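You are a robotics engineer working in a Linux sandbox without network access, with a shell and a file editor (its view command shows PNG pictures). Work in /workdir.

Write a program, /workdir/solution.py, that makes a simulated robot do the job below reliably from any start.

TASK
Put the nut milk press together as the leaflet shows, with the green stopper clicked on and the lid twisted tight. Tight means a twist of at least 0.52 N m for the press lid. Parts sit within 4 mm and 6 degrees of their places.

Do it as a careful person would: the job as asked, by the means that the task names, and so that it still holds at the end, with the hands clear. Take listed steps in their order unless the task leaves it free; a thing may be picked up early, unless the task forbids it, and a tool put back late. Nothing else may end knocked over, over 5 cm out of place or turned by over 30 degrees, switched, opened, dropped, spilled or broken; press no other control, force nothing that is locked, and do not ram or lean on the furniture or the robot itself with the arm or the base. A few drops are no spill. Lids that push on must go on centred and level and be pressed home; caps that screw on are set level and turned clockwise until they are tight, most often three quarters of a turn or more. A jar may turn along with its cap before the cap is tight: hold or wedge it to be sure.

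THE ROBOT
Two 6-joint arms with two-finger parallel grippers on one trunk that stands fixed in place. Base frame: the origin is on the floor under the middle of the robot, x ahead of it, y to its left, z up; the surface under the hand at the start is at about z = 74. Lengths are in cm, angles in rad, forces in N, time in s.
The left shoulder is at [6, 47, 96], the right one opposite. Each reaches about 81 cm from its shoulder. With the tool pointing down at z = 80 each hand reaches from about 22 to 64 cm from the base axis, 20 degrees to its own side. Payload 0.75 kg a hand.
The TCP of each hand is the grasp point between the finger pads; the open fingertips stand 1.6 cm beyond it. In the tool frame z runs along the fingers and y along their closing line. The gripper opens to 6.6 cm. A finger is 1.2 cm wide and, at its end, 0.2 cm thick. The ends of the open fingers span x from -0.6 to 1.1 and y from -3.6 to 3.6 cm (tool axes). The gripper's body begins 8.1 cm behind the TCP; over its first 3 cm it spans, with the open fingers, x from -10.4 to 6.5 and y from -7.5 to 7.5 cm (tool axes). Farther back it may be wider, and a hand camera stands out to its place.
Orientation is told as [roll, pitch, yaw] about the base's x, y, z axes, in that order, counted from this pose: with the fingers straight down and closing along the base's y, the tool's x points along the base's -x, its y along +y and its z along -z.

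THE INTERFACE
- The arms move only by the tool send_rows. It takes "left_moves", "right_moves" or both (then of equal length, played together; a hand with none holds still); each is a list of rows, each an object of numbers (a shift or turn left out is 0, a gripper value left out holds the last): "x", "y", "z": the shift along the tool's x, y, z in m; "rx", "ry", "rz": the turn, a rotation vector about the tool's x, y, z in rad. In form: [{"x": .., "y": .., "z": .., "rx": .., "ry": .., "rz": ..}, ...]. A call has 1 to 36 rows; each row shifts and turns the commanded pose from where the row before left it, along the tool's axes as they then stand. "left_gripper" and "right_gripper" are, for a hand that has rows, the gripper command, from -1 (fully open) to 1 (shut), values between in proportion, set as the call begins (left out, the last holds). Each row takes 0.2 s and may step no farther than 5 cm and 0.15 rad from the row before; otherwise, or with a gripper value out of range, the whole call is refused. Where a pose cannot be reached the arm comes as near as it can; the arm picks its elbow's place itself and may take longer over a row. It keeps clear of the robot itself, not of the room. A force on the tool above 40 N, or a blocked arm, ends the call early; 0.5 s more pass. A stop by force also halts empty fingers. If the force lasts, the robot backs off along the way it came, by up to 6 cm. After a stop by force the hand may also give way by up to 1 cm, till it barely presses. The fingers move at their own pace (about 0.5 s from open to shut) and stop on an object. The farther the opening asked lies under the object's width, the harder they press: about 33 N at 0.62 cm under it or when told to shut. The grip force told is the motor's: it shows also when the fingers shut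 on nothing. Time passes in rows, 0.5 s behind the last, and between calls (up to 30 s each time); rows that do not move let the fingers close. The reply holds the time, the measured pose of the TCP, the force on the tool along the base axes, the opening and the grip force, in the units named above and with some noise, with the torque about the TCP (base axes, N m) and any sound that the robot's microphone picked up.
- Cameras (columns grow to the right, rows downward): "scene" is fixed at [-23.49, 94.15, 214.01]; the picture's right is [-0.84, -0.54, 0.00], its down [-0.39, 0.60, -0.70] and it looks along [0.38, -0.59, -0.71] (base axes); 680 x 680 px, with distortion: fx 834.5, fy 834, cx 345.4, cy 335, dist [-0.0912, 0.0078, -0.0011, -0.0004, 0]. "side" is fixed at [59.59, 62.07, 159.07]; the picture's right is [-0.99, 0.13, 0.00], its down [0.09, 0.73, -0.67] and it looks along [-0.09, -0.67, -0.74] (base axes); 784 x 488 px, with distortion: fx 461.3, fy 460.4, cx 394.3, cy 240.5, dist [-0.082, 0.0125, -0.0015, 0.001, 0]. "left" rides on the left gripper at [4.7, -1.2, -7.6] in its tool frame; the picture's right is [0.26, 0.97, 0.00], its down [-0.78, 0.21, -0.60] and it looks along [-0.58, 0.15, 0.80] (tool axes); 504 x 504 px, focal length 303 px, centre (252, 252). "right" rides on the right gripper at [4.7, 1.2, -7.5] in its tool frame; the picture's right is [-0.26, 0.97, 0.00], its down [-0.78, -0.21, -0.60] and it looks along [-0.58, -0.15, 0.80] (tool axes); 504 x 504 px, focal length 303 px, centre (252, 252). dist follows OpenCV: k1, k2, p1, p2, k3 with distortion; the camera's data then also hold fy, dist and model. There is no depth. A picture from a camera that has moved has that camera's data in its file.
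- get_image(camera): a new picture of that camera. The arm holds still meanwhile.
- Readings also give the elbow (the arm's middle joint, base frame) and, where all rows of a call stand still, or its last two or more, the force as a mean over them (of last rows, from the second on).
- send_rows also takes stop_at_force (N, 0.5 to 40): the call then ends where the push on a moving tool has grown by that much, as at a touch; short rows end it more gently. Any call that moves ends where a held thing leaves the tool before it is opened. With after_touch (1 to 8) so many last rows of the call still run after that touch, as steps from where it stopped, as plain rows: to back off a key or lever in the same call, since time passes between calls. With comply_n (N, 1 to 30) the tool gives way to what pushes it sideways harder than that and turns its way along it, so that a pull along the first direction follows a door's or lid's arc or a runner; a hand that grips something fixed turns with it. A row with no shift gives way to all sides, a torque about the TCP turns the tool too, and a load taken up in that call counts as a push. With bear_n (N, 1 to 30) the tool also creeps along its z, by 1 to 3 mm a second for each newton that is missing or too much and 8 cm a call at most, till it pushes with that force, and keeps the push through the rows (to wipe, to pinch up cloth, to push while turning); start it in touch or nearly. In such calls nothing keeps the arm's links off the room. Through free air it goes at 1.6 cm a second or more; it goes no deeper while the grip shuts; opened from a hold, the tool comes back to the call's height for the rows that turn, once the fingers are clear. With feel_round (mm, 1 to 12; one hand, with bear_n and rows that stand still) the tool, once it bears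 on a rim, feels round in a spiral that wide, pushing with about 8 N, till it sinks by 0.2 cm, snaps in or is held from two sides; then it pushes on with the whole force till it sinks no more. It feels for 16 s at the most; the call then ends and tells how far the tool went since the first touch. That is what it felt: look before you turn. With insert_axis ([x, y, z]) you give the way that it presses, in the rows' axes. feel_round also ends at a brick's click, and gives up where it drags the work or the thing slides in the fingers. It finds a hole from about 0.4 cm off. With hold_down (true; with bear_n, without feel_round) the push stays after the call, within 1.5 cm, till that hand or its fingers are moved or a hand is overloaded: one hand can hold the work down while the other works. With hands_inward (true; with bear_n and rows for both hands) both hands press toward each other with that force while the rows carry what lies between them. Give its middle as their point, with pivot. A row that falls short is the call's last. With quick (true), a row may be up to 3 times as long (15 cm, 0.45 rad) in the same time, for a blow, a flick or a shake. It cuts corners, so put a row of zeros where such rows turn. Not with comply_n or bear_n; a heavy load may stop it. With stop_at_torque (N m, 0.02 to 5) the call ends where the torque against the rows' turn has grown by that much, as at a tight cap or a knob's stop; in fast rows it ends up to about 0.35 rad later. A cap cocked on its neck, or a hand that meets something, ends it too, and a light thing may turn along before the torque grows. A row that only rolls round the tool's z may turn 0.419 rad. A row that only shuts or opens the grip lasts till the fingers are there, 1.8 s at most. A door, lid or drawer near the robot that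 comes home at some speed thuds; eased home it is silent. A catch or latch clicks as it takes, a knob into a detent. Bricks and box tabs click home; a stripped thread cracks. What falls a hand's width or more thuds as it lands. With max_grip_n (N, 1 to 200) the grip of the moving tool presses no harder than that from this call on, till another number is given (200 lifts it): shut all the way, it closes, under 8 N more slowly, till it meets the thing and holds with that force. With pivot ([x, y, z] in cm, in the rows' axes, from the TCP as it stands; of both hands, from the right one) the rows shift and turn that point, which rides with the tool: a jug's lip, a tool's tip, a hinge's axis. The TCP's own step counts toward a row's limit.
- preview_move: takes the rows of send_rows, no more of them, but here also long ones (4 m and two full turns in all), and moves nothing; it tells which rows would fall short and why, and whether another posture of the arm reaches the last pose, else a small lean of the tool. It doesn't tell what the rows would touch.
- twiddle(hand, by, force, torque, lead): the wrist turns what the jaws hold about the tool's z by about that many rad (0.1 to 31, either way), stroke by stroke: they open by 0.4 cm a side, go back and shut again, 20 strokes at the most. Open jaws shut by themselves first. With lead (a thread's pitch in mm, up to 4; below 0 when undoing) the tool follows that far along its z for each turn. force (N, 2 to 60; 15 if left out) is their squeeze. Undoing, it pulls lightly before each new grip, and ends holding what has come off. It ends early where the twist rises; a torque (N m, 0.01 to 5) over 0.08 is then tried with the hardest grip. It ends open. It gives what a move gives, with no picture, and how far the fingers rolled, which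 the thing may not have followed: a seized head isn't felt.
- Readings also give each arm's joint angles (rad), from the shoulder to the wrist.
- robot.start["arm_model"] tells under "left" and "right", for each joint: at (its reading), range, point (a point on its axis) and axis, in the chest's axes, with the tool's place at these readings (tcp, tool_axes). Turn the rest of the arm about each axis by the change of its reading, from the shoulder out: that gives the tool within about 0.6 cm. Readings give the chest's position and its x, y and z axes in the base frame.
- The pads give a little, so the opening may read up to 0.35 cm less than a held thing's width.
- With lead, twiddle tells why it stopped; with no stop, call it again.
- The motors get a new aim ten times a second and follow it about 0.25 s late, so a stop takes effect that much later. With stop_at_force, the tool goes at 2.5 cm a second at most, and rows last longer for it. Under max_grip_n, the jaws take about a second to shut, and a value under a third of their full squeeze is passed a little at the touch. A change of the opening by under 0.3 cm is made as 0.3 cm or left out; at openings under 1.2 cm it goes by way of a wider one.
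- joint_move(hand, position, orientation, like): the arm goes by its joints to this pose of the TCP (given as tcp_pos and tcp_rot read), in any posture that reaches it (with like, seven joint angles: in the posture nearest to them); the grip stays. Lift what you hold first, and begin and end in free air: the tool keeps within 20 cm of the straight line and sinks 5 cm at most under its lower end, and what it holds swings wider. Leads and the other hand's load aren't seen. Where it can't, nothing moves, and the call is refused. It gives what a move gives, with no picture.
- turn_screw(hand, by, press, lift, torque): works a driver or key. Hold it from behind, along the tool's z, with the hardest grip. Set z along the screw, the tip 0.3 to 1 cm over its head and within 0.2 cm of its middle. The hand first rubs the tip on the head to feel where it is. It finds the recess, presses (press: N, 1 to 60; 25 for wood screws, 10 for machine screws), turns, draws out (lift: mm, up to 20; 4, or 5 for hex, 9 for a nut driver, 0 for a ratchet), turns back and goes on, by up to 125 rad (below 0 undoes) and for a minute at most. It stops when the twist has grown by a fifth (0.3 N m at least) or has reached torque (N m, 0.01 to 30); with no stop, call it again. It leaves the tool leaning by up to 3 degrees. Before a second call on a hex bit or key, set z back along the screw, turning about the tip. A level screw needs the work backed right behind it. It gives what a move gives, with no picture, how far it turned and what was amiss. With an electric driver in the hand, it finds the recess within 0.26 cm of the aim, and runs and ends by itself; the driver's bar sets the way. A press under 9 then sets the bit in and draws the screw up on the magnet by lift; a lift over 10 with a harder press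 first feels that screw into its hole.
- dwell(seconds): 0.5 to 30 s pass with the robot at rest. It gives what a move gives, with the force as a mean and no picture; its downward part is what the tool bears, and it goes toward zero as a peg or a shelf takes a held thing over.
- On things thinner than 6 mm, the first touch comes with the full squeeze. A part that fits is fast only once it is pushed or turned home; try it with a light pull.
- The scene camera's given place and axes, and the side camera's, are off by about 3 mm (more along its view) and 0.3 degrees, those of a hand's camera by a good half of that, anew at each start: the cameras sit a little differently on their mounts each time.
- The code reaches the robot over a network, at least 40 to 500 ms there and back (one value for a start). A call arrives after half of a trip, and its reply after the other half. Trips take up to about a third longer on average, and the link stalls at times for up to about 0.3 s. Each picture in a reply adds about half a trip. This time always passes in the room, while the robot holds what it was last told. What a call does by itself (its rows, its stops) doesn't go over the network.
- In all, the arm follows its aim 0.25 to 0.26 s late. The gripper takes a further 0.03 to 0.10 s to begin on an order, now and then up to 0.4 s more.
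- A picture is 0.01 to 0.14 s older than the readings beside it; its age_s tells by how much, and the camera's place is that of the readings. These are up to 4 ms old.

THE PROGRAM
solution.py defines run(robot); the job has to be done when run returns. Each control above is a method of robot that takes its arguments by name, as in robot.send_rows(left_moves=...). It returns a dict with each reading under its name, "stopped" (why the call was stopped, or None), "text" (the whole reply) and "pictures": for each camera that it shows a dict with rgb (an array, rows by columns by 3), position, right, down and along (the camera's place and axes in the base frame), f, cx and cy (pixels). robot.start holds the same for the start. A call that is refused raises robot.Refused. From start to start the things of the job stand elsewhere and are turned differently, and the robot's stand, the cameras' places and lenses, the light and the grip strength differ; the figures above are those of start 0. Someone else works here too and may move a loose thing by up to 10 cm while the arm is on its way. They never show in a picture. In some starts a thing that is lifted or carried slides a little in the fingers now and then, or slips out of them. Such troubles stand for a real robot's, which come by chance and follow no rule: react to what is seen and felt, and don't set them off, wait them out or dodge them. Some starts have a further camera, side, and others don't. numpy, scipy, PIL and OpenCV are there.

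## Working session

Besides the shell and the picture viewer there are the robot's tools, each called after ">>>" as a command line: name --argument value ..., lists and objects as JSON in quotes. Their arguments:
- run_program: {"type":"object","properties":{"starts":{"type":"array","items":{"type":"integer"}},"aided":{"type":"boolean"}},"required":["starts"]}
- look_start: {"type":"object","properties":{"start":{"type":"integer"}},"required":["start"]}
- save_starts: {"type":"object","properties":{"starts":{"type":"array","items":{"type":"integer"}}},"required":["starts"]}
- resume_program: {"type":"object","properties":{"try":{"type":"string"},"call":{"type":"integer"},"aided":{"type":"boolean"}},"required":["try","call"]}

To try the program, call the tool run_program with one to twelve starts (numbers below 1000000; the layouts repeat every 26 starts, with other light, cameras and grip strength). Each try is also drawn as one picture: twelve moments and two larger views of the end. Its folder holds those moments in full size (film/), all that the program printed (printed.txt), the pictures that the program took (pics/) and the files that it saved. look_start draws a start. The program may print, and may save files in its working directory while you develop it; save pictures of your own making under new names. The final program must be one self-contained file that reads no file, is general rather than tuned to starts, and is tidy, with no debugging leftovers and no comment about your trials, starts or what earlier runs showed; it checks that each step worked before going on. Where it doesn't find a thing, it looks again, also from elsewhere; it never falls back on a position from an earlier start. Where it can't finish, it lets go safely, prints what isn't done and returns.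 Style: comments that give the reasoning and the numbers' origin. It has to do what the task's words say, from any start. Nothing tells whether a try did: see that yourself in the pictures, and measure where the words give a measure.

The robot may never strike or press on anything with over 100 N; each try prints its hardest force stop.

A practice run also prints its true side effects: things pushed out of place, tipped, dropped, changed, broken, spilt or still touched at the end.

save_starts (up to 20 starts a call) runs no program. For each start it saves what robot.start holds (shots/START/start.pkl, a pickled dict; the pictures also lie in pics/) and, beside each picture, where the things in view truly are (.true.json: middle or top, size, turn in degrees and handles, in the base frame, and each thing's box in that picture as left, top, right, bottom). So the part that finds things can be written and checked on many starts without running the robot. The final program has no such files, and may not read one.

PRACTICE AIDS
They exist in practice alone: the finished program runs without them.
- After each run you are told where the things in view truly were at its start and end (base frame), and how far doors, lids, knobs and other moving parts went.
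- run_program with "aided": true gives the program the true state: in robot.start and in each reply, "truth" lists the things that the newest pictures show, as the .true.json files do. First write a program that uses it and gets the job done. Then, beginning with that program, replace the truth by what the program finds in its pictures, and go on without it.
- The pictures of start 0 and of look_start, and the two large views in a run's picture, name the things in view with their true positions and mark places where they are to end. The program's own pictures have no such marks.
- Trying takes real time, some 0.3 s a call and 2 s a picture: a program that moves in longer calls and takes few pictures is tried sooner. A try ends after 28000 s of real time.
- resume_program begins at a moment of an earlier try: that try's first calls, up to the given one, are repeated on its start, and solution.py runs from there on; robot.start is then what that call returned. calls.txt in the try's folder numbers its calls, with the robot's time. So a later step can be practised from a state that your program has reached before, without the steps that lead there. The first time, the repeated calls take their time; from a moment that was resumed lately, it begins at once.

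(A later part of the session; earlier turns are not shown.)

```bash
cd /workdir; cat src/40_world.py src/50_search.py
```

```text
# ---------------------------------------------------------------------------
# What the robot believes: one Kalman filter over cameras, arms and things
# ---------------------------------------------------------------------------


def sigmas(sideways, upward, tilt, yaw):
    """Standard deviations of a nudge, from cm and degrees."""
    return np.array([sideways, sideways, upward, tilt * DEG, tilt * DEG, yaw * DEG])


# The first three follow the errors stated for this robot. The arm's error is
# an offset on each joint plus a sag that grows with the joint's lever; PLAY is
# what that leaves unexplained, and is forgotten as the arm moves on.
FIXED_CAMERA = sigmas(0.4, 0.4, 0.3, 0.3)
MOUNT = sigmas(0.2, 0.2, 0.17, 0.17)
JOINT_ERRORS = np.array([0.6, 0.8, 1.2, 2.0, 2.5, 2.0, 0.5, 0.5, 0.7]) * DEG
PLAY = sigmas(0.08, 0.1, 0.25, 0.25)
SEEN = 0.4     # share of an outline that has to match; chance gives about 0.1, a true fit 0.7


class World:
    """Poses of everything, as a mean and covariance of nudges from reference poses."""

    def __init__(self, start):
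        self.arms = {hand: Arm(start["arm_model"][hand], np.round(start["chest position"], 1))
                     for hand in HANDS}
        self.mounts = {hand: inverse(read_pose(start, hand)) @ View(hand, start["pictures"][hand]).told
                       for hand in HANDS}
        self.fixed_cameras = [name for name in start["pictures"] if name not in HANDS]
        self.slots, self.mean, self.cov = {}, np.zeros(0), np.zeros((0, 0))
        self.anchors = {}     # thing -> (hand that holds it or None, reference pose)
        self.joints, self.openings = {}, {}
        for name in self.fixed_cameras:
            self.reset(name, FIXED_CAMERA)
        for hand in HANDS:
            self.reset(hand + " mount", MOUNT)
            self.reset(hand + " joints", JOINT_ERRORS)
            self.reset(hand + " play", PLAY)
        self.note(start)

    def fork(self):
        """A copy on which a guess can be tried."""
        other = copy.copy(self)
        other.slots, other.anchors = dict(self.slots), dict(self.anchors)
        other.mean, other.cov = self.mean.copy(), self.cov.copy()
        return other

    def adopt(self, other):
        self.slots, self.anchors, self.mean, self.cov = other.slots, other.anchors, other.mean, other.cov

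    def reset(self, name, spread):
        if name not in self.slots:
            self.slots[name] = np.arange(len(spread)) + len(self.mean)
            self.mean, self.cov = np.pad(self.mean, (0, len(spread))), np.pad(self.cov, (0, len(spread)))
        self.fade(name, 0.0, spread)

    def fade(self, name, kept, spread):
        slot = self.slots[name]
        self.mean[slot] *= kept
        self.cov[slot, :] *= kept
        self.cov[:, slot] *= kept
        self.loosen(name, math.sqrt(1 - kept ** 2) * spread)

    def loosen(self, name, spread, rise=0.0):
        self.cov[self.slots[name], self.slots[name]] += spread ** 2
        self.mean[self.slots[name][2]] += rise

    def note(self, reply):
        """Take in the readings of a reply."""
        for hand in HANDS:
            self.note_pose(hand, read_pose(reply, hand))
            self.openings[hand] = max(reply[hand + "_gripper_width"], 0.0)

    def note_pose(self, hand, reading):
        joints = self.arms[hand].joints(reading)
        travel = norm(wrap(joints - self.joints.get(hand, joints)))
        self.fade(hand + " play", math.exp(-max(travel - 0.003, 0) / 0.4), PLAY)
        self.joints[hand] = joints

    # -- poses --------------------------------------------------------------

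    def tool(self, hand, mean=None, joints=None):
        """Where the tool truly is at these joint readings."""
        mean = self.mean if mean is None else mean
        joints = self.joints[hand] if joints is None else joints
        errors = mean[self.slots[hand + " joints"]]
        true = joints + errors[:6]
        true[[1, 2, 4]] += errors[6:] * self.arms[hand].loads(joints)[[1, 2, 4]]
        return nudged(self.arms[hand].forward(true), mean[self.slots[hand + " play"]])

    def joints_for(self, hand, tool):
        """The joint readings at which the tool truly has this pose."""
        arm, aim = self.arms[hand], tool
        for _ in range(3):
            aim = nudged(aim, difference(tool, self.tool(hand, joints=arm.joints(aim))))
        return arm.joints(aim)

    def camera(self, view, mean=None):
        mean = self.mean if mean is None else mean
        if view.name in HANDS:
            mount = nudged(self.mounts[view.name], mean[self.slots[view.name + " mount"]])
            return self.tool(view.name, mean) @ mount
        return nudged(view.told, mean[self.slots[view.name]])

    def frame(self, name, mean=None):
        """The pose of a thing or, for a hand's name, of its fingers."""
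        mean = self.mean if mean is None else mean
        if name in HANDS:
            return self.tool(name, mean)
        holder, anchor = self.anchors[name]
        local = anchor @ nudged(np.eye(4), mean[self.slots[name]])
        return self.tool(holder, mean) @ local if holder else local

    def derivative(self, function, names, mean):
        """How a pose that depends on these cameras, hands and things changes with the state."""
        names = set(names) | {self.anchors[name][0] for name in names if name in self.anchors}
        columns = [slot for key, slot in self.slots.items()
                   if key in names or (key not in SHAPES and key.split()[0] in names)]
        here, result = function(mean), np.zeros((6, len(mean)))
        for column in np.concatenate(columns):
            probe = mean.copy()
            probe[column] += 1e-5
            there = function(probe)
            turn = there[:3, :3] @ here[:3, :3].T
            result[:, column] = np.r_[(there - here)[:3, 3], turn[2, 1], turn[0, 2], turn[1, 0]] / 1e-5
        return result

    def held_by(self, hand):
        return next((name for name, (holder, _) in self.anchors.items() if holder == hand), None)

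    def put(self, name, frame, spread):
        self.anchors[name] = None, frame
        self.reset(name, spread)

    def hand_over(self, name, holder):
        """From now on the thing rides with this hand (None: it stands); its pose stays."""
        def relative(mean):
            frame = self.frame(name, mean)
            return inverse(self.tool(holder, mean)) @ frame if holder else frame

        anchor, slot = relative(self.mean), self.slots[name]
        change = np.eye(len(self.mean))
        change[slot] = self.derivative(lambda mean: inverse(anchor) @ relative(mean), [name, holder], self.mean)
        self.cov = change @ self.cov @ change.T
        self.mean[slot] = 0
        self.anchors[name] = holder, anchor

    # -- pictures -----------------------------------------------------------

    def bodies(self, mean=None):
        result = {name: (SHAPES[name], self.frame(name, mean)) for name in self.anchors}
        result.update({hand: (fingers(self.openings[hand]), self.tool(hand, mean)) for hand in HANDS})
        return result

    def mask(self, view):
        robot = []
        for hand, arm in self.arms.items():
            housing = [] if hand == view.name else GRIPPER_BODY
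            robot.append((fingers(self.openings[hand]) + housing, self.tool(hand)))
            robot += [([ARM_LINK], frame) for frame in arm.links(self.joints[hand])]
        view.mask(self.camera(view), robot)

    def outlines(self, views, names, mean, spacing_px=5.0):
        """(name, outline) for each of the things that a view shows enough of."""
        bodies = self.bodies(mean)
        for view in views:
            camera = self.camera(view, mean)
            for name in names:
                if name not in HANDS or name == view.name:
                    coarse = 2.0 if name in HANDS or name.endswith("tray") else 1.0
                    fine = 0.6 if name == "stopper" else 1.0
                    outline = Outline(view, camera, bodies[name], list(bodies.values()),
                                      spacing_px * coarse * fine, margin=20.0 * (name in HANDS))
                    if len(outline) >= 5:
                        yield name, outline

    def coupling(self, view, name, mean):
        return self.derivative(lambda probe: inverse(self.camera(view, probe)) @ self.frame(name, probe),
                               [view.name, name], mean)

    def scan(self, views, names):
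        """A first guess of the state where it is too uncertain to follow the nearest edges.

        Draws states from the belief and narrows in on those that the pictures favour.
        """
        random = np.random.default_rng(0)
        found = [(outline, self.coupling(outline.view, name, self.mean))
                 for name, outline in self.outlines(views, names, self.mean, 8.0)]
        if not found:
            return self.mean
        values, vectors = np.linalg.eigh(self.cov)
        root = vectors * np.sqrt(np.maximum(values, 0))
        best = np.zeros((1, len(self.mean)))
        for count, width, blur in ((4000, 1.2, 4.0), (1500, 0.35, 3.0), (1000, 0.2, 2.0), (1000, 0.1, 1.5)):
            draws = np.vstack([best, best[random.integers(len(best), size=count)]
                               + width * random.standard_normal((count, len(values))) @ root.T])
            score = 0.0
            for outline, coupling in found:
                changes = draws @ coupling.T
                placings = np.tile(outline.to_camera, (len(draws), 1, 1))
                placings[:, :3, 3] += changes[:, :3]
                placings[:, :3, :3] = Rotation.from_rotvec(changes[:, 3:]).as_matrix() @ placings[0, :3, :3]
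                score = score + outline.rough_scores(placings, blur)[0]
            best = draws[np.argsort(-score)[:15]]
        return self.mean + best[0]

    def fit(self, views, names, guess=None, reaches=(7.0, 4.0, 2.5)):
        """Pull the belief onto the edges of these things (an iterated Kalman update)."""
        mean, cov = (self.mean if guess is None else guess).copy(), self.cov
        couplings = {}
        for limit in reaches:
            terms = []
            for name, outline in self.outlines(views, [*names, *HANDS], mean):
                key = outline.view.name, name
                if key not in couplings:
                    couplings[key] = self.coupling(outline.view, name, mean)
                slopes = outline.sensitivity()
                spread = slopes @ couplings[key] @ self.cov @ couplings[key].T
                reach = min(limit, round(2.5 + 2.5 * math.sqrt((spread * slopes).sum(axis=1).max())))
                # Flaws of the shape and of the lighting move a whole outline at once.
                # The smaller the outline, the more depth and turn they feign.
                distance, size = norm(outline.to_camera[:3, 3]), np.ptp(outline.points, axis=0).max() + 0.1
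                flaw = 0.012 + 0.2 * distance / outline.view.focal[0]
                turn = 0.1 + flaw / size / DEG
                terms.append((couplings[key], slopes, reach, *outline.matches(reach), outline.weights,
                              np.diag(sigmas(flaw, flaw * (1 + distance / size), 1.5 * turn, turn) ** 2)))
            step = np.zeros(len(mean))
            for _ in range(6):
                information, pull = np.zeros_like(self.cov), np.zeros(len(mean))
                for coupling, slopes, reach, shift, quality, weights, flaw in terms:
                    miss = (shift - slopes @ (coupling @ step)) / (0.45 * reach)
                    weighted = slopes.T * (4 * weights * np.maximum(quality - 0.5, 0) / (1 + miss ** 2) ** 2)
                    damped = coupling.T @ np.linalg.inv(np.eye(6) + weighted @ slopes @ flaw)
                    information += damped @ (weighted @ slopes) @ coupling
                    pull += damped @ (weighted @ shift)
                cov = np.linalg.solve(np.eye(len(mean)) + self.cov @ information, self.cov)
                step = self.mean - mean + cov @ (pull - information @ (self.mean - mean))
            mean = mean + step
        self.mean, self.cov = mean, (cov + cov.T) / 2

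    def supports(self, views, names):
        """For each thing in view, the share of its outline that the pictures bear out.

        A few unmatched points are added, so that a mere scrap of an outline proves little.
        """
        matched, total = {}, {}
        for name, outline in self.outlines(views, names, self.mean):
            matched[name] = matched.get(name, 0) + outline.support()
            total[name] = total.get(name, 0) + outline.weights.sum()
        return {name: matched[name] / (total[name] + (12 if name in FIXTURES else 2)) for name in total}
# ---------------------------------------------------------------------------
# Finding things whose place is not known
# ---------------------------------------------------------------------------

TABLE_AREA = np.array([[22.0, -75.0], [80.0, 75.0]])     # as far as the hands reach
MAP_CELL = 0.5


def grid(low, high, step):
    return np.stack(np.meshgrid(*(np.arange(a, b + 1e-6, step) for a, b in zip(low, high)),
                                indexing="ij"), axis=-1)


def floor_height(world, spots):
    """Height of what a thing stands on at these spots: a tray's floor or the table."""
    spots = np.asarray(spots, float)
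    height = np.full(spots.shape[:-1], TABLE_Z)
    for name in world.anchors.keys() & FIXTURES[1:]:
        frame = world.frame(name)
        inside = np.all(abs((spots - frame[:2, 3]) @ frame[:2, :2]) < TRAY[0].bounds()[1, :2], axis=-1)
        height = np.where(inside, frame[2, 3] + TRAY_FLOOR, height)
    return height


def standing(spots, heights, yaws):
    """Upright poses for every combination of spot and yaw."""
    frames = np.tile(np.eye(4), (len(spots), len(yaws), 1, 1))
    frames[..., :3, :3] = [rot_z(yaw) for yaw in yaws]
    frames[..., :3, 3] = np.c_[spots, np.broadcast_to(heights, len(spots))][:, None]
    return frames.reshape(-1, 4, 4)


def tones_from_above(world, view, height):
    """The picture's tones laid onto a level plane, less their median; 0 where unseen."""
    spots = grid(*TABLE_AREA, MAP_CELL)
    points = apply(inverse(world.camera(view)), np.dstack([spots, np.full(spots.shape[:2], height)]))
    seen, laid = view.shows(points), view.sample(view.tones, view.pixels(points))
    return spots, (laid - (np.median(laid[seen], axis=0) if seen.any() else 0)) * seen[..., None]


def rough_scores(world, views, name, frames, blur_cm, shapes=None):
    """How well the thing's edges match at each of many poses that lie close together."""
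    body = shapes or SHAPES[name], frames[len(frames) // 2]
    bodies = [other for key, other in world.bodies().items() if key != name] + [body]
    matched, total = np.zeros(len(frames)), np.zeros(len(frames))
    for view in views:
        camera = world.camera(view)
        outline = Outline(view, camera, body, bodies, 3.0 if name == "stopper" else 6.0)
        if len(outline) >= 5:
            blur = np.clip(blur_cm * view.focal[0] / norm(outline.to_camera[:3, 3]), 1.0, 5.0)
            scores = outline.rough_scores(inverse(camera) @ frames, blur, 48)
            matched, total = matched + scores[0], total + scores[1]
    return matched / (total + 8)


def try_guess(world, views, name, frame, spread):
    """Fit a thing from a guessed pose: the support that it gets, and the belief after it."""
    trial = world.fork()
    trial.put(name, frame, spread)
    trial.fit(views, [name])
    return trial.supports(views, [name]).get(name, 0.0), trial


def base_guesses(world, view):
    """The motor is the only large red thing; only its plate gives the turn, so several are tried."""
    spots, laid = tones_from_above(world, view, TABLE_Z + 7)
    redness = cv2.blur(laid[..., 1] / 2 - laid[..., 2] / 1.2, (17, 17))
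    spot = spots[np.unravel_index(redness.argmax(), redness.shape)]
    # The plate looks the same from behind; its lettered front faces the robot.
    for yaws in np.split(np.arange(-158, -21, 4) * DEG, 7):
        frames = standing(grid(spot - 4, spot + 4, 0.5).reshape(-1, 2), TABLE_Z, yaws)
        yield frames[rough_scores(world, [view], "base", frames, 0.4).argmax()]


def guess_tray(world, view, name):
    """The blue rectangle on that side of the base."""
    spots, laid = tones_from_above(world, view, TABLE_Z + TRAY_FLOOR)
    blueness = np.clip(-laid[..., 1], 0, 0.25)
    side = (spots[..., 1] > world.frame("base")[1, 3]) == name.startswith("left")
    best = -np.inf, None
    for yaw in np.arange(-180, 0, 2) * DEG:
        beyond = (abs(grid((-22, -22), (22, 22), MAP_CELL) @ rot_z(yaw)[:2, :2])
                  - TRAY[0].bounds()[1, :2]).max(axis=-1)
        stencil = np.select([beyond < 0, beyond < 2], [1.0, -1.0], 0.0)
        score = cv2.filter2D(blueness, -1, stencil, borderType=cv2.BORDER_CONSTANT) * side
        if score.max() > best[0]:
            best = score.max(), (spots[np.unravel_index(score.argmax(), score.shape)], yaw)
    spot, yaw = best[1]
    frames = standing(grid(spot - 3, spot + 3, 0.3).reshape(-1, 2), TABLE_Z, yaw + np.arange(-8, 9) * DEG)
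    return frames[rough_scores(world, [view], name, frames, 0.3).argmax()]


def align_view(world, view):
    """Work out where a camera truly is from the known things that it shows."""
    trial = world.fork()
    names = list(world.anchors)
    trial.fit([view], names, trial.scan([view], names))
    good = [name for name, share in trial.supports([view], names).items() if share > SEEN]
    if good:
        world.fit([view], good, trial.mean, reaches=(4.0, 2.5))
        world.mask(view)


def find_fixtures(world, views):
    """Find the base and the trays, and with them the errors of all cameras."""
    def adopt_best(name, guesses):
        share, trial = max((try_guess(world, [view], name, guess, sigmas(3.0, 0.03, 0.05, 5.0))
                            for view, guess in guesses), key=lambda result: result[0])
        if share > SEEN:
            world.adopt(trial)
        return share > SEEN

    if "base" in world.anchors or adopt_best("base", [(view, guess) for view in views
                                                      for guess in base_guesses(world, view)]):
        for view in views:
            align_view(world, view)
            for name in set(FIXTURES) - world.anchors.keys():
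                adopt_best(name, [(view, guess_tray(world, view, name))])


def radius_of(name):
    return max(shape.profile[:, 0].max() for shape in SHAPES[name] if isinstance(shape, Lathe))


def candidates(world, views, name, low, high, count=3):
    """The likeliest upright poses of a part within a rectangle of the table."""
    round_shapes = [shape for shape in SHAPES[name] if isinstance(shape, Lathe) and not shape.centre.any()]
    step, frames, scores = (0.3 if name == "stopper" else 0.5), [], []
    # The outline changes with the place, so it is worked out anew every 12 cm or so.
    cells = np.ceil((high - low) / 12)
    for corner in itertools.product(*map(range, cells.astype(int))):
        start = low + (high - low) * corner / cells
        spots = grid(start, start + (high - low) / cells, step).reshape(-1, 2)
        spots = spots[np.argsort(norm(spots - spots.mean(axis=0), axis=1))]
        spots = np.roll(spots, len(spots) // 2, axis=0)
        frames.append(standing(spots, floor_height(world, spots), [0.0]))
        scores.append(rough_scores(world, views, name, frames[-1], 0.6 * step, round_shapes))
    frames, scores = np.vstack(frames), np.concatenate(scores)
    for other in world.anchors.keys() - {name, *FIXTURES[1:]}:
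        if world.anchors[other][0] is None:
            apart = norm(frames[:, :2, 3] - world.frame(other)[:2, 3], axis=1)
            scores[apart < radius_of(name) + radius_of(other) - 2.0] = 0
    for _ in range(count):
        frame = frames[scores.argmax()]
        scores[norm(frames[:, :2, 3] - frame[:2, 3], axis=1) < 1.5] = 0
        # A round part shows no turn; it is taken to lie square on the nearer tray.
        tray = min(FIXTURES[1:], key=lambda key: norm(world.frame(key)[:3, 3] - frame[:3, 3]))
        turns = {"bowl": np.arange(-180, 181, 4), "cage": np.arange(-90, 91, 3)}.get(name, np.zeros(1))
        nearby = standing(grid(frame[:2, 3] - 0.6, frame[:2, 3] + 0.6, 0.2).reshape(-1, 2), frame[2, 3],
                          yaw_of(world.frame(tray)) + turns * DEG)
        yield nearby[rough_scores(world, views, name, nearby, 0.2).argmax()]


def find_part(world, views, name, areas):
    """The best fit of a part that stands in one of these areas: (support, belief)."""
    spread = doubt(name, 0.5, 0.03, 0.1, 5.0)
    return max((try_guess(world, views, name, frame, spread)
                for low, high in areas for frame in candidates(world, views, name, low, high)),
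               key=lambda result: result[0])
```

```bash
cd /workdir; cat tools/lidcalls.py tools/lid.sh tools/brief.sh tools/env.sh; cat dev/rec.py; cat dev/exp7.py
```

```text
from looks import *
D=loadrun(sys.argv[1]); first=int(open(D['dir']+'/trace.txt').read().split('end call ')[1].split()[0])-len(D['log'])
for i,(k,a,r) in enumerate(D['log'],first+1):
    if any(int(x.split('-')[0])<=i<=int(x.split('-')[-1]) for x in sys.argv[2:]) and k=='send_rows':
        h='left' if 'left_moves' in a else 'right'; t={NM.get(x['name']):x for x in r.get('truth',[])}; T=read_pose(r,h)
        print(i,len(a[h+'_moves']),apply(T,PAD).round(1),(np.array(r[h+'_tcp_rot'])/DEG).round(0),'F',np.array(r[h+'_force']).round(0),'M',r[h+'_torque'][2],'w',r[h+'_gripper_width'],*[f"{n} {t[n]['centre']} {t[n]['yaw']:.0f}/{t[n]['tilt']}" for n in('lid',) if n in t],t.get('bowl',{}).get('yaw'),'STOP'*bool(r['stopped']))
#!/bin/bash
sed -n '/strokes/,$p' runs/$1/trace.txt | grep -E "strokes|exert|twist|grip|SEAT|Fitting|!!" | sed 's/  */ /g; s/, / /g; s/exert 8//; s/stopped in //; s/(the readings.*//; s/\([ [-]\)0\./\1./g' | sed -n "${2:-1,30}p" | cut -c1-100
#!/bin/bash
# brief.sh n [pattern]
tools/last.sh $1 | grep -E "${2:-^####|^end|!!|Fitting|Error|Trouble|UTC}" | grep -v "it sank and bears" | cut -c1-${W:-200}
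export OMP_NUM_THREADS=1 OPENBLAS_NUM_THREADS=1 PYTHONPATH=$PYTHONPATH:/workdir/tools PYTHONDONTWRITEBYTECODE=1
# ---- development only: recorder, tracing, checkpoints
import pickle, time, traceback, os, sys, json
np.set_printoptions(suppress=True, linewidth=200, precision=2)
NM={'milk cup':'milk cup','pulp cup':'pulp cup','press bowl':'bowl','wiper cage':'cage','cone strainer':'strainer','auger':'auger','pusher':'pusher','spout stopper':'stopper','press lid':'lid','milk press motor base':'base'}
CFG=json.load(open('/workdir/dev/cfg.json'))
_print=print; _trace=open('trace.txt','w')
def print(*a,**k): _print(*a,**k,file=_trace,flush=True)
class Rec:
    def __init__(s,robot): s.r=robot; s.start=robot.start; s.Refused=robot.Refused; s.n=0; s.log=[]; s.truth={}; s.t=0; s.keys=set(robot.start); s.spent=0
    def __getattr__(s,k):
        def f(**a):
            t=time.time(); r=getattr(s.r,k)(**a); s.n+=1; s.spent+=time.time()-t
            s.log.append((k,a,{x:y for x,y in r.items() if x!='pictures'})); s.t=r.get('time',s.t)
            if k=='get_image':
                for t in r.get('truth',[]):
                    if t['name'] in NM: s.truth[NM[t['name']]]=t
            odd=[f'{x}: {r[x]}'.replace('; the commanded pose is now the measured one','').replace('tool went since the first touch','went').replace('and bears again, or is held from two sides','')[:130] for x in r if x not in s.keys and 'joints allow' not in x and 'mean force' not in x and 'so far' not in x and k!='get_image']
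            if odd or r['stopped']: print(f'   !! call {s.n}',odd or r['stopped'])
            return r
        return f
def centre(w,n): return apply(w.frame(n),[0,0,top_of(n)/2])
def terr(w,n):
    t=REC.truth.get(n)
    if t is None or n not in w.anchors: return ''
    f=w.frame(n); return f"{n}: err {centre(w,n)-t['centre']} tilt {tilt_of(f)/DEG:.1f}/{t['tilt']}"+(f" yaw {yaw_of(f)/DEG:.1f}/{t['yaw']}" if n in('bowl','cage') else '')
def wstate(w): return copy.deepcopy({k:v for k,v in w.__dict__.items() if k!='arms'})
def traced(cls,name,after=None,before=None):
    f=getattr(cls,name)
    def g(self,*a,**k):
        if before: before(self,*a,**k)
        r=f(self,*a,**k)
        if after: after(self,r,*a,**k)
        return r
    setattr(cls,name,g)
LOOKS=[]; STATE={}
_vi=View.__init__
def _vinit(s,name,p): _vi(s,name,p); s.call=REC.n; s.meta={k:v for k,v in p.items() if k!='rgb'}
View.__init__=_vinit
def _b(s,*a,**k): STATE['w']=wstate(s.world)
def _a(kind):
    def f(s,r,views,name,*a,**k):
        w=s.world; LOOKS.append(dict(kind=kind,call=REC.n,views=[(v.name,v.call,v.meta) for v in views],name=name,args=a,kw=k,before=STATE['w'],after=wstate(w),truth=copy.deepcopy(REC.truth),result=r))
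        print(f'  [{REC.n} t{REC.t:.0f} L{len(LOOKS)-1}] {kind} {name} {float(r):.2f}',terr(w,name),'|',terr(w,PARTS[name].parent) if len(views)>1 and kind=='refine' and name in PARTS else '')
    return f
traced(Eyes,'measure',_a('refine'),_b); traced(Eyes,'search',_a('search'),_b)
def _s(s,r,hand,tool,point=PAD,within=0.1): print(f'    [{REC.n}] settle x{REC.n-STATE["n"]}',apply(s.world.tool(hand),point)-apply(tool,point))
traced(Drive,'settle',_s,lambda s,*a,**k:STATE.update(n=REC.n))
traced(Drive,'grip',lambda s,r,hand,o,*a,**k: o==0 and print(f'    [{REC.n}] grip {hand} {s.world.openings[hand]:.2f} F',s.reply[hand+'_gripper_force']))
traced(Drive,'lower',lambda s,r,hand,tool: print(f'    [{REC.n}] lower',(s.world.tool(hand)-tool)[:3,3],s.reply[hand+'_force'],'h %.2f'%(s.world.frame(s.world.held_by(hand))[2,3]-seat_of(s.world,s.world.held_by(hand))[2,3]) if s.world.held_by(hand) else ''))
traced(Drive,'feel_home',lambda s,r,hand: print(f'    [{REC.n}] feel',(s.world.frame('stopper')-seat_of(s.world,'stopper'))[:3,3]))
traced(Drive,'exert',lambda s,r,hand,n,tw=None: print(f'    [{REC.n}] exert {n}',s.reply[hand+'_force'],*(((s.world.frame('stopper')-seat_of(s.world,'stopper'))[:3,3],s.reply['left_force'][2],s.reply['left_tcp_pos'][2]) if tw is None else (round(tw,2),s.reply[hand+'_torque'],'yaw %.1f'%(s.reply[hand+'_tcp_rot'][2]/DEG)))))
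traced(Drive,'follow',lambda s,r,hand,path,down=0,twist=None,**k: (twist is not None or 'stop_at_torque' in k) and print(f'    [{REC.n}] twist x{len(path)}',s.reply[hand+'_torque'],s.reply[hand+'_force'],'yaw %.1f'%(s.reply[hand+'_tcp_rot'][2]/DEG)))
traced(Job,'inspect',lambda s,r,name: print('  SEAT',name,r,(s.world.frame(name)-seat_of(s.world,name))[:3,3],'true',REC.truth.get(name,{}).get('centre')))
traced(Job,'plan_strokes',lambda s,r,lid: print('  strokes',r[0],np.array(r[1:])/DEG))
_pd=plan_delivery
def plan_delivery(w,name,*a,**k):
    c,last=_pd(w,name,*a,**k); print(f' plan {name}: {c.hand} cost {c.cost:.1f} heading {c.heading/DEG:.0f} lean {c.lean/DEG:.0f} side {c.side} last {last}'); return c,last
def _ck(s,name):
    print(f'== {name} call {REC.n} t {REC.t:.0f} cpu {time.process_time():.0f}')
    pickle.dump(dict(start=REC.start,world=wstate(s.world),drive={k:v for k,v in s.drive.__dict__.items() if k not in('robot','world')},job={k:v for k,v in s.__dict__.items() if k not in('world','drive','eyes','robot','hands')},truth=REC.truth,n=REC.n),open(f'ck_{name.replace(" ","")}.pkl','wb'))
    if name==CFG.get('until'): raise KeyboardInterrupt
traced(Job,'fit',None,_ck)
def run(robot):
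    global REC
    REC=Rec(robot); ck=None; t0=time.time()
    if robot.start.get('time',1)>0:
        ck=pickle.load(open(CFG['resume'],'rb')); REC.start=ck['start']; REC.keys=set(REC.start); REC.truth=ck['truth']; REC.n=ck['n']
    job=Job(REC)
    if ck: job.world.__dict__.update(ck['world']); job.drive.__dict__.update(ck['drive']); job.__dict__.update(ck['job'])
    job.done+=CFG.get('skip',[])
    try: job.run()
    except BaseException: print(traceback.format_exc()); _print(traceback.format_exc().splitlines()[-1])
    print(f'end call {REC.n} t {REC.t:.0f} cpu {time.process_time():.0f} wall {time.time()-t0:.0f} in calls {REC.spent:.0f}')
    pickle.dump(dict(start=REC.start,log=REC.log,looks=LOOKS),open('log.pkl','wb'))
def run(robot):
    import pickle,json
    np.set_printoptions(suppress=True, linewidth=200, precision=2)
    ck=pickle.load(open(json.load(open('/workdir/dev/cfg.json'))['resume'],'rb')); w=World(ck['start']); w.note(robot.start); d=Drive(robot,w)
    for h in HANDS: d.start_afresh(h)
    r=robot.start; T=read_pose(r,'right')
    def tr(tag,r):
        t={x['name']:x for x in robot.get_image(camera='right').get('truth',[])}
        print(tag,np.array(r['right_tcp_pos'])-T[:3,3],r['right_force'],'L',r['left_tcp_pos'][2],r['left_force'][2],*[(t[k]['centre'],t[k]['tilt']) for k in('spout stopper','press bowl') if k in t],*[l[:60] for l in r['text'].splitlines() if l.startswith(('heard','stopped'))])
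    tr('start',r)
    for n in (5,9,13,17,21,25,28,31,33):
        ok=d.exert('right',n); tr(n,d.reply)
        if d.sounds or not ok: break
    d.relax('right'); tr('relax',d.reply); d.grip('right',2.6); tr('open',d.reply)
```

```bash
cd /workdir; for s in 1 2 3 4 5 6 7 8; do echo "--- $s"; grep -n "^==\|Fitting\|Trouble" runs/019_start$s/trace.txt runs/019_start$s/printed.txt | cut -d: -f3- | cut -c1-110 | tr '\n' ';'; echo; done
```

```text
--- 1
== pulp cup call 10 t 19 cpu 25;== milk cup call 46 t 80 cpu 33;== bowl call 76 t 129 cpu 39;Fitting the bowl: the left arm's move ended early (stopped in row 3 (left hand): the held thing left the tool;;== stopper call 130 t 206 cpu 51;== cage call 202 t 341 cpu 64;== strainer call 237 t 394 cpu 73;== auger call 288 t 482 cpu 87;Fitting the auger: the auger does not sit as it should.;== lid call 354 t 586 cpu 102;Fitting the lid: the lid is not where it was.;Fitting the lid: the lid is not where it was.;Fitting the lid: the lid is not where it was.;Fitting the lid: the lid is not where it was.;Fitting the lid: the left arm's move ended early (stopped in row 8 (left hand): the force on the tool passed i;    raise Trouble(f"the {name} could not be fitted");<run_path>.Trouble: the lid could not be fitted;<run_path>.Trouble: the lid could not be fitted;
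--- 2
== pulp cup call 10 t 21 cpu 23;== milk cup call 51 t 105 cpu 33;== bowl call 79 t 154 cpu 39;== stopper call 113 t 216 cpu 47;== cage call 181 t 338 cpu 60;== strainer call 213 t 398 cpu 68;== auger call 243 t 456 cpu 76;Fitting the auger: the right arm's move ended early (stopped in row 5 (right hand): the held thing left the to;== lid call 298 t 547 cpu 87;== pusher call 412 t 791 cpu 112;
--- 3
== pulp cup call 10 t 20 cpu 25;== milk cup call 38 t 79 cpu 30;== bowl call 67 t 132 cpu 36;== stopper call 98 t 184 cpu 44;== cage call 168 t 326 cpu 57;== strainer call 204 t 392 cpu 65;== auger call 257 t 498 cpu 78;Fitting the auger: the auger does not sit as it should.;== lid call 321 t 610 cpu 94;Fitting the lid: the left arm's move ended early (stopped in row 10 (left hand): the force on the tool passed ;== pusher call 490 t 974 cpu 121;
--- 4
== pulp cup call 10 t 18 cpu 25;== milk cup call 41 t 76 cpu 32;== bowl call 68 t 113 cpu 38;== stopper call 100 t 157 cpu 46;== cage call 167 t 257 cpu 59;== strainer call 200 t 306 cpu 65;== auger call 233 t 366 cpu 72;== lid call 264 t 412 cpu 81;Fitting the lid: the left arm's move ended early (stopped in row 10 (left hand): the force on the tool passed ;== pusher call 508 t 896 cpu 110;
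--- 5
== pulp cup call 10 t 20 cpu 24;== milk cup call 40 t 90 cpu 31;== bowl call 70 t 148 cpu 37;== stopper call 106 t 217 cpu 45;== cage call 179 t 368 cpu 58;== strainer call 214 t 438 cpu 67;== auger call 268 t 556 cpu 80;== lid call 324 t 672 cpu 92;Fitting the lid: the fingers missed the lid.;Fitting the lid: the lid does not go in.;Fitting the lid: the left arm's move ended early (stopped in row 8 (left hand): the arm was blocked; the comma;Fitting the lid: the left arm's move ended early (stopped in row 9 (left hand): the force on the tool passed i;Fitting the lid: the left arm's move ended early (stopped in row 7 (left hand): the force on the tool passed i;    raise Trouble(f"the {name} could not be fitted");<run_path>.Trouble: the lid could not be fitted;<run_path>.Trouble: the lid could not be fitted;
--- 6
== pulp cup call 10 t 17 cpu 24;Fitting the pulp cup: the left arm's move ended early (stopped in row 20 (left hand): the held thing left the ;== milk cup call 35 t 68 cpu 28;== bowl call 62 t 102 cpu 34;== stopper call 113 t 177 cpu 45;== cage call 183 t 281 cpu 58;== strainer call 235 t 357 cpu 72;== auger call 264 t 402 cpu 79;== lid call 296 t 451 cpu 87;Fitting the lid: the lid does not sit as it should.;Fitting the lid: the right arm's move ended early (stopped in row 11 (right hand): the force on the tool passe;Fitting the lid: the right arm's move ended early (stopped in row 5 (right hand): the arm was blocked; the com;Fitting the lid: the right arm's move ended early (stopped in row 10 (right hand): the arm was blocked; the co;Fitting the lid: the right arm's move ended early (stopped in row 4 (right hand): the force on the tool passed;    raise Trouble(f"the {name} could not be fitted");<run_path>.Trouble: the lid could not be fitted;<run_path>.Trouble: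 the lid could not be fitted;
--- 7
== pulp cup call 10 t 18 cpu 25;== milk cup call 39 t 83 cpu 31;== bowl call 73 t 135 cpu 39;== stopper call 108 t 194 cpu 47;Fitting the stopper: the fingers missed the stopper.;== cage call 206 t 354 cpu 67;== strainer call 237 t 409 cpu 77;== auger call 267 t 467 cpu 85;== lid call 296 t 516 cpu 93;== pusher call 423 t 766 cpu 123;
--- 8
== pulp cup call 10 t 18 cpu 25;== milk cup call 42 t 89 cpu 30;== bowl call 71 t 127 cpu 37;Fitting the bowl: the bowl does not sit as it should.;== stopper call 173 t 280 cpu 62;== cage call 242 t 399 cpu 75;== strainer call 294 t 478 cpu 89;Fitting the strainer: the strainer is not in the hand as it should be.;Fitting the strainer: the strainer is not in the hand as it should be.;== auger call 401 t 644 cpu 115;== lid call 437 t 709 cpu 122;Fitting the lid: the lid does not get tight.;Fitting the lid: the lid is not in the hand as it should be.;Fitting the lid: the right arm's move ended early (stopped in row 8 (right hand): the arm was blocked; the com;Fitting the lid: the right arm's move ended early (stopped in row 6 (right hand): the force on the tool passed;Fitting the lid: the right arm's move ended early (out of reach).;    raise Trouble(f"the {name} could not be fitted");<run_path>.Trouble: the lid could not be fitted;<run_path>.Trouble: the lid could not be fitted;
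```

```bash
cd /workdir; . tools/env.sh; tools/lid.sh 019_start2 1,70; python3 tools/lidcalls.py 019_start2 340-412 | cut -c1-150
```

```text
 strokes right [45. 60. 15.]
 [348] grip right 5.80 F 33.2
 [349]  [-.4 1.5 9.3] .25 [-.28 -.13 -.08] yaw 59.8
 [350]  [-1.1 -.2 8.0] .25 [.07 -.14 .13] yaw 59.5
 [351]  [-.7 -1.1 6.6] .38 [-.08 -.21 .05] yaw 59.4
 [352] twist x31 [.2 -.05 .11] [-6.3 -5.7 6.6] yaw 14.2
 [359] grip right 5.80 F 32.7
 [360]  [-2.6 -.2 8.0] .25 [.11 -.27 .03] yaw 60.0
 [361]  [.4 -.1 9.4] .28 [.08 -.11 .11] yaw 59.7
 [362]  [-1.2 -.8 7.9] .36 [-.17 -.37 -.03] yaw 59.8
 [363] twist x31 [.3 -.12 .09] [-4.6 -5.6 5.6] yaw 14.1
 [370] grip right 5.78 F 32.8
 [371]  [-.1 -.8 7.9] .25 [.01 -.27 -.04] yaw 59.9
 [372]  [.2 1.0 7.4] .25 [.02 -.17 -.02] yaw 59.8
 [373]  [.8 .1 8.4] .25 [-.06 -.06 .15] yaw 59.8
 [374] twist x32 [.6 .15 1.21] [1.2 -4.1 3.1] yaw 18.0
 [382] grip right 5.78 F 33.4
 [383]  [-5.1 -3.1 6.0] .35 [-.08 -.14 .14] yaw 60.0
 [384]  [.0 .9 5.5] .39 [-.05 -.21 .13] yaw 60.0
 [385]  [1.4 .3 10.3] .38 [.04 -.01 .35] yaw 59.9
 [386]  [-3.6 -1.0 4.9] .6 [-.03 -.3 .15] yaw 59.9
 [387] twist x31 [.42 .06 .88] [.5 -3.8 2.7] yaw 17.0
 [394] grip right 5.76 F 33.9
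 [395]  [-1.4 -2.0 7.3] .26 [.1 .09 .17] yaw 59.3
 [396]  [.2 1.5 8.8] .42 [-.14 .07 .35] yaw 59.2
 [397]  [.2 .3 8.7] .6 [-.13 -.09 .29] yaw 59.2
 [398]  [.6 1.7 7.4] .54 [-.2 -.23 .29] yaw 59.2
 [399]  [-2.1 -1.3 5.4] .54 [.33 .0 .62] yaw 59.2
 [400]  [-2.5 -1.7 7.2] .87 [-.06 -.5 .39] yaw 59.1
 [401]  [.0 -.8 8.0] .64 [.4 .03 .92] yaw 59.0
 SEAT bowl True [ .02 -.03 .1 ] true [55.5 -2.1 87.5]
 SEAT lid True [-.06 .01 -.22] true [55.5 -2.1 93.3]
 [423] grip right 2.20 F 32.8
 SEAT pusher True [ .05 .06 -.02] true [55.6 -2.0 96.2]
340 5 [ 50.4  -6.6 102.3] [ -0. -40.  44.] F [5. 4. 0.] M -0.04 w 6.6 lid [55.5, -2.0, 93.6] -102/0 -90.0 
341 1 [ 50.3  -6.6 102.3] [ -0. -40.  44.] F [ 4.  4. -1.] M 0.04 w 6.6 lid [55.5, -2.0, 93.6] -102/0 -90.0 
344 11 [28.8 36.3 98.9] [  1. -21. -28.] F [ 3. -1. -0.] M 0.04 w 6.6 lid [55.5, -2.0, 93.6] -102/0 -90.0 
345 5 [55.3 -1.6 99.1] [ -1. -45.  60.] F [-5. -3. -1.] M -0.06 w 6.6 lid [55.5, -2.0, 93.6] -102/0 -90.0 
346 4 [55.4 -1.7 97.8] [ -1. -45.  60.] F [1. 1. 3.] M 0.0 w 6.6 lid [55.5, -2.0, 93.6] -102/0 -90.0 
347 9 [55.2 -1.7 95.3] [ -0. -45.  59.] F [0. 0. 1.] M 0.03 w 6.6 lid [55.5, -2.0, 93.6] -102/0 -90.0 
348 1 [55.2 -1.7 95.2] [ -0. -45.  60.] F [-2. -2.  3.] M -0.04 w 5.8 lid [55.5, -2.0, 93.6] -102/0 -90.0 
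349 6 [55.3 -1.7 95.2] [ -0. -45.  60.] F [-0.  2.  9.] M -0.08 w 5.8 lid [55.5, -2.0, 93.6] -102/0 -90.0 
350 4 [55.3 -1.7 95.2] [ -0. -45.  60.] F [-1. -0.  8.] M 0.13 w 5.8 lid [55.5, -2.0, 93.6] -102/0 -90.0 
351 3 [55.3 -1.7 95.2] [ -0. -45.  59.] F [-1. -1.  7.] M 0.05 w 5.8 lid [55.5, -2.0, 93.6] -102/0 -90.0 
352 31 [55.3 -1.5 95.4] [  1. -46.  14.] F [-6. -6.  7.] M 0.11 w 5.8 lid [55.5, -2.0, 93.5] -147/0 -91.0 
353 3 [55.3 -1.6 95.4] [  1. -46.  14.] F [-2. -1.  1.] M -0.02 w 5.8 lid [55.5, -2.0, 93.5] -147/0 -91.0 
354 1 [55.3 -1.4 95.6] [  1. -45.  14.] F [ 0.  0. -1.] M 0.01 w 6.6 lid [55.5, -2.1, 93.5] -147/0 -91.0 
355 5 [ 55.2  -1.5 100. ] [  2. -46.  13.] F [ 1.  1. -3.] M 0.05 w 6.6 lid [55.5, -2.1, 93.5] -147/0 -91.0 
356 17 [55.3 -1.7 99.6] [ -1. -45.  60.] F [3. 2. 1.] M 0.0 w 6.6 lid [55.5, -2.1, 93.5] -147/0 -91.0 
357 5 [55.3 -1.7 97.8] [ -0. -45.  60.] F [0. 1. 1.] M 0.03 w 6.6 lid [55.5, -2.1, 93.5] -147/0 -91.0 
358 9 [55.5 -1.8 95. ] [ -0. -44.  59.] F [-1. -0.  1.] M 0.04 w 6.6 lid [55.5, -2.1, 93.5] -147/0 -91.0 
359 1 [55.4 -1.6 95. ] [ -1. -45.  60.] F [-1. -2.  1.] M -0.06 w 5.8 lid [55.6, -2.0, 93.5] -147/0 -90.0 
360 6 [55.4 -1.6 95. ] [ -1. -45.  60.] F [-3. -0.  8.] M 0.03 w 5.8 lid [55.6, -2.0, 93.5] -147/0 -90.0 
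361 5 [55.4 -1.6 95. ] [ -0. -45.  60.] F [ 0. -0.  9.] M 0.11 w 5.8 lid [55.6, -2.0, 93.5] -147/0 -90.0 
362 4 [55.4 -1.6 95. ] [ -0. -45.  60.] F [-1. -1.  8.] M -0.03 w 5.8 lid [55.6, -2.0, 93.5] -147/0 -90.0 
363 31 [55.4 -1.6 95.2] [  0. -46.  14.] F [-5. -6.  6.] M 0.09 w 5.8 lid [55.5, -2.1, 93.4] 167/0 -91.0 
364 3 [55.4 -1.6 95.2] [  0. -46.  14.] F [-1. -0. -2.] M 0.07 w 5.8 lid [55.5, -2.1, 93.4] 167/0 -91.0 
365 1 [55.3 -1.6 95.1] [  0. -46.  14.] F [-2. -2. -2.] M 0.05 w 6.6 lid [55.5, -2.1, 93.4] 167/0 -91.0 
366 5 [ 55.3  -1.5 100. ] [  1. -46.  14.] F [ 0.  0. -2.] M 0.01 w 6.6 lid [55.5, -2.1, 93.4] 167/0 -91.0 
367 17 [55.2 -1.7 99. ] [ -1. -45.  60.] F [3. 2. 2.] M 0.02 w 6.6 lid [55.5, -2.1, 93.4] 167/0 -91.0 
368 5 [55.2 -1.6 97.9] [ -1. -44.  60.] F [ 0. -0.  1.] M 0.01 w 6.6 lid [55.5, -2.1, 93.4] 167/0 -91.0 
369 9 [55.2 -1.6 94.9] [ -0. -44.  60.] F [-1. -1.  0.] M 0.02 w 6.6 lid [55.5, -2.1, 93.4] 167/0 -91.0 
370 1 [55.3 -1.6 94.9] [ -0. -44.  60.] F [-3. -2.  1.] M -0.09 w 5.78 lid [55.5, -2.1, 93.4] 167/0 -91.0 
371 6 [55.3 -1.6 94.9] [ -0. -45.  60.] F [-0. -1.  8.] M -0.04 w 5.78 lid [55.5, -2.1, 93.4] 167/0 -91.0 
372 4 [55.3 -1.6 94.9] [ -0. -45.  60.] F [0. 1. 7.] M -0.02 w 5.78 lid [55.5, -2.1, 93.4] 167/0 -91.0 
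373 3 [55.3 -1.6 94.9] [ -0. -45.  60.] F [1. 0. 8.] M 0.15 w 5.78 lid [55.5, -2.1, 93.4] 167/0 -91.0 
374 32 [55.4 -1.5 95. ] [ -2. -46.  18.] F [ 1. -4.  3.] M 1.21 w 5.76 lid [55.5, -2.1, 93.3] 143/0 -91.0 
375 3 [55.5 -1.5 95. ] [ -2. -46.  18.] F [2. 3. 1.] M -0.07 w 5.74 lid [55.5, -2.1, 93.3] 143/0 -91.0 
376 1 [55.4 -1.4 95.1] [ -1. -46.  18.] F [ 3.  4. -0.] M -0.03 w 6.6 lid [55.5, -2.1, 93.3] 143/0 -91.0 
377 5 [55.5 -1.5 99.8] [  0. -46.  17.] F [ 1.  1. -2.] M 0.0 w 6.6 lid [55.5, -2.1, 93.3] 143/0 -91.0 
378 16 [55.3 -1.7 99.4] [ -1. -45.  60.] F [3. 2. 1.] M 0.03 w 6.6 lid [55.5, -2.1, 93.3] 143/0 -91.0 
379 5 [55.4 -1.8 97.7] [ -1. -45.  59.] F [0. 1. 2.] M 0.03 w 6.6 lid [55.5, -2.1, 93.3] 143/0 -91.0 
380 13 [55.3 -1.7 98.1] [ -1. -45.  60.] F [-1. -1.  1.] M -0.03 w 6.6 lid [55.5, -2.1, 93.3] 143/0 -91.0 
381 9 [55.2 -1.8 95.1] [ -1. -45.  60.] F [0. 0. 2.] M 0.02 w 6.6 lid [55.5, -2.1, 93.3] 143/0 -91.0 
382 1 [55.3 -1.7 95.1] [ -1. -45.  60.] F [ 0. -2.  8.] M 0.1 w 5.78 lid [55.5, -2.1, 93.3] 143/0 -91.0 
383 5 [55.3 -1.7 95.1] [ -1. -45.  60.] F [-5. -3.  6.] M 0.14 w 5.78 lid [55.5, -2.1, 93.3] 143/0 -91.0 
384 5 [55.3 -1.8 95.1] [ -1. -45.  60.] F [0. 1. 6.] M 0.13 w 5.78 lid [55.5, -2.1, 93.3] 143/0 -91.0 
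385 4 [55.3 -1.7 95.1] [ -1. -45.  60.] F [ 1.  0. 10.] M 0.35 w 5.78 lid [55.5, -2.1, 93.3] 143/0 -91.0 
386 5 [55.2 -1.8 95.1] [ -1. -45.  60.] F [-4. -1.  5.] M 0.15 w 5.78 lid [55.5, -2.1, 93.3] 143/0 -91.0 
387 31 [55.5 -1.5 95.1] [ -1. -46.  17.] F [ 0. -4.  3.] M 0.88 w 5.74 lid [55.4, -2.1, 93.3] 142/0 -91.0 
388 3 [55.6 -1.5 95.1] [ -1. -46.  17.] F [ 3.  3. -0.] M 0.13 w 5.74 lid [55.5, -2.1, 93.3] 142/0 -91.0 
389 1 [55.6 -1.4 95.1] [ -1. -46.  17.] F [ 2.  3. -0.] M -0.04 w 6.6 lid [55.5, -2.1, 93.3] 142/0 -91.0 
390 5 [55.6 -1.4 99.5] [ -0. -46.  16.] F [ 1.  0. -1.] M 0.07 w 6.6 lid [55.5, -2.1, 93.3] 142/0 -91.0 
391 16 [55.3 -1.6 99.6] [ -1. -45.  60.] F [3. 3. 1.] M 0.0 w 6.6 lid [55.5, -2.1, 93.3] 142/0 -91.0 
392 5 [55.3 -1.6 97.9] [ -1. -45.  59.] F [0. 0. 2.] M 0.04 w 6.6 lid [55.5, -2.1, 93.3] 142/0 -91.0 
393 9 [55.1 -1.6 95.1] [  0. -45.  60.] F [0. 0. 2.] M 0.02 w 6.6 lid [55.5, -2.1, 93.3] 142/0 -91.0 
394 1 [55.3 -1.7 95. ] [  0. -45.  60.] F [-0.  0.  6.] M 0.01 w 5.76 lid [55.5, -2.1, 93.3] 142/0 -91.0 
395 4 [55.3 -1.7 95. ] [  0. -45.  59.] F [-1. -2.  7.] M 0.17 w 5.76 lid [55.5, -2.1, 93.3] 142/0 -91.0 
396 4 [55.3 -1.7 95. ] [  0. -45.  59.] F [0. 2. 9.] M 0.35 w 5.76 lid [55.5, -2.1, 93.3] 142/0 -91.0 
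397 4 [55.3 -1.7 95. ] [  0. -45.  59.] F [0. 0. 9.] M 0.29 w 5.76 lid [55.5, -2.1, 93.3] 142/0 -91.0 
398 3 [55.3 -1.7 95. ] [  0. -45.  59.] F [1. 2. 7.] M 0.29 w 5.76 lid [55.5, -2.1, 93.3] 142/0 -91.0 
399 3 [55.3 -1.7 95. ] [  0. -45.  59.] F [-2. -1.  5.] M 0.62 w 5.76 lid [55.5, -2.1, 93.3] 142/0 -91.0 
400 4 [55.3 -1.7 95. ] [  0. -45.  59.] F [-2. -2.  7.] M 0.39 w 5.76 lid [55.5, -2.1, 93.3] 142/0 -91.0 
401 3 [55.3 -1.7 95. ] [  0. -45.  59.] F [ 0. -1.  8.] M 0.92 w 5.76 lid [55.5, -2.1, 93.3] 141/0 -91.0 
402 4 [55.2 -1.7 95. ] [  0. -45.  59.] F [-2. -2. -3.] M -0.05 w 5.76 lid [55.5, -2.1, 93.3] 142/0 -91.0 
403 1 [55.3 -1.7 95.1] [  0. -45.  59.] F [ 2. -0. -1.] M -0.02 w 6.6 lid [55.5, -2.1, 93.3] 142/0 -91.0 
404 5 [55.3 -1.6 99.6] [  0. -46.  59.] F [ 1.  1. -2.] M 0.0 w 6.6 lid [55.5, -2.1, 93.3] 142/0 -91.0 
405 4 [ 51.7  -8.  100.9] [  0. -45.  59.] F [4. 3. 1.] M 0.03 w 6.6 lid [55.5, -2.1, 93.3] 142/0 -91.0 
406 1 [ 51.7  -8.  100.9] [  0. -45.  59.] F [5. 4. 0.] M 0.04 w 6.6 lid [55.5, -2.1, 93.3] 142/0 -91.0 
407 14 [52.5  6.5 95.8] [  3. -30. -78.] F [-3.  4. -2.] M 0.04 w 6.6 lid [55.5, -2.1, 93.3] 142/0 -91.0 
408 3 [ 47.7 -11.4  97.9] [ -1. -30.  57.] F [ 4.  3. -1.] M 0.02 w 6.6 lid [55.5, -2.1, 93.3] 142/0 -91.0 
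```

```bash
cd /workdir; . tools/env.sh; for s in 6 8 5; do echo "--- $s"; tools/lid.sh 019_start$s 1,200 | grep -E "strokes|twist|grip|!!|Fitting" | head -24; done
```

```text
--- 6
 strokes right [45. 75. .]
 [329] grip right 5.79 F 30.8
 [334] twist x51 [.21 .09 .13] [-6.4 -6.8 5.1] yaw 3.7
 [342] grip right 5.82 F 30.9
 !! call 347 ['row 4 (right hand): the torque grew by the amount asked']
 [347] twist x52 [-.24 .17 -.1] [2.6 1.8 .8] yaw 39.5
 [354] grip right 5.81 F 30.8
 !! call 359 ['row 8 (right hand): the torque grew by the amount asked']
 [359] twist x52 [-.1 .0 -.09] [2.4 1.6 -.3] yaw 37.2
 [366] grip right 5.82 F 30.6
 !! call 370 ['row 4 (right hand): the torque grew by the amount asked']
 [370] twist x51 [.11 -.2 -.01] [-1.3 -1.1 -3.1] yaw 77.4
 [378] grip right 5.82 F 31.2
 !! call 383 ['row 6 (right hand): the torque grew by the amount asked']
 [383] twist x52 [-.09 .08 -.01] [2.3 1.6 1.0] yaw 40.5
 [390] grip right 5.74 F 31.1
 [404] twist x50 [.06 .08 .7] [2.0 -1.2 4.1] yaw 8.1
 [411] grip right 5.82 F 30.5
 !! call 416 ['row 5 (right hand): the torque grew by the amount asked']
 [416] twist x51 [-.12 .09 -.02] [1.0 1.2 -.3] yaw 40.2
 [427] grip right 5.79 F 31.1
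Fitting the lid: the lid does not sit as it should.
 strokes right [45. 75. .]
 [459] grip right 5.83 F 30.9
--- 8
 strokes right [45. 75. .]
 [473] grip right 5.78 F 27.0
 [478] twist x51 [.31 -.17 .15] [-4.0 -4.3 4.6] yaw .3
 [485] grip right 5.84 F 27.3
 !! call 490 ['row 6 (right hand): the torque grew by the amount asked']
 [490] twist x51 [-.29 .08 -.12] [1.2 1.6 2.0] yaw 34.0
 [498] grip right 5.81 F 27.4
 !! call 503 ['row 9 (right hand): the torque grew by the amount asked']
 [503] twist x51 [-.11 .08 -.05] [2.1 1.9 .1] yaw 30.8
 [511] grip right 5.81 F 27.1
 [516] twist x51 [.16 .11 .86] [3.9 -.8 5.0] yaw 4.4
 [525] grip right 5.74 F 26.9
 [530] twist x51 [.14 .19 .79] [1.1 -3.5 5.1] yaw 4.7
 [537] grip right 5.78 F 27.0
 [551] twist x50 [.21 .17 .88] [.6 -3.3 4.6] yaw 4.7
 [560] grip right 5.84 F 26.8
 [565] twist x51 [.12 .11 .77] [1.2 -3.1 7.0] yaw 4.8
 [572] grip right 5.78 F 27.0
 [584] twist x50 [.1 .15 .74] [.2 -2.8 5.6] yaw 4.8
 [592] grip right 5.74 F 27.2
 [597] twist x51 [.1 .11 .8] [2.1 -2.4 6.1] yaw 4.7
 [605] grip right 5.84 F 27.2
 !! call 609 ['row 4 (right hand): the torque grew by the amount asked']
 [609] twist x51 [.21 -.2 -.02] [-1.1 -.1 -3.7] yaw 74.1
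--- 5
 strokes left [ 45. . -75.]
 [379] grip left 5.74 F 32.3
 [384] twist x51 [.14 -.1 .1] [-5.5 1.3 5.7] yaw -78.6
 [393] grip left 5.83 F 33.0
 !! call 398 ['row 5 (left hand): the torque grew by the amount asked']
 [398] twist x51 [-.15 .03 -.09] [-.5 .3 -.3] yaw -45.6
 [405] grip left 5.77 F 33.2
 !! call 410 ['row 3 (left hand): the torque grew by the amount asked']
 [410] twist x51 [.17 .02 -.05] [2.0 -.4 .6] yaw -40.6
 [417] grip left 5.80 F 33.0
 !! call 422 ['row 22 (left hand): the held thing left the tool']
 [422] twist x52 [.03 -.01 -.01] [.5 1.8 -1.6] yaw -70.8
 [431] grip left 5.77 F 32.7
 [436] twist x51 [.02 -.09 .25] [-13.5 12.5 9.5] yaw -76.2
 [444] grip left 5.83 F 33.0
 !! call 448 ['row 3 (left hand): the torque grew by the amount asked']
 [448] twist x52 [.2 .13 .14] [.7 -.7 1.3] yaw -.6
 [456] grip left 5.77 F 32.9
 [461] twist x51 [.01 -.04 .28] [-13.7 12.4 10.7] yaw -76.6
 [469] grip left 5.83 F 33.6
 [474] twist x51 [-.09 .23 .16] [-4.5 .4 9.0] yaw -76.4
 [481] grip left 5.80 F 32.6
 [487] twist x51 [.12 -.08 .27] [-4.9 3.3 5.0] yaw -77.5
 [494] grip left 5.80 F 32.5
```

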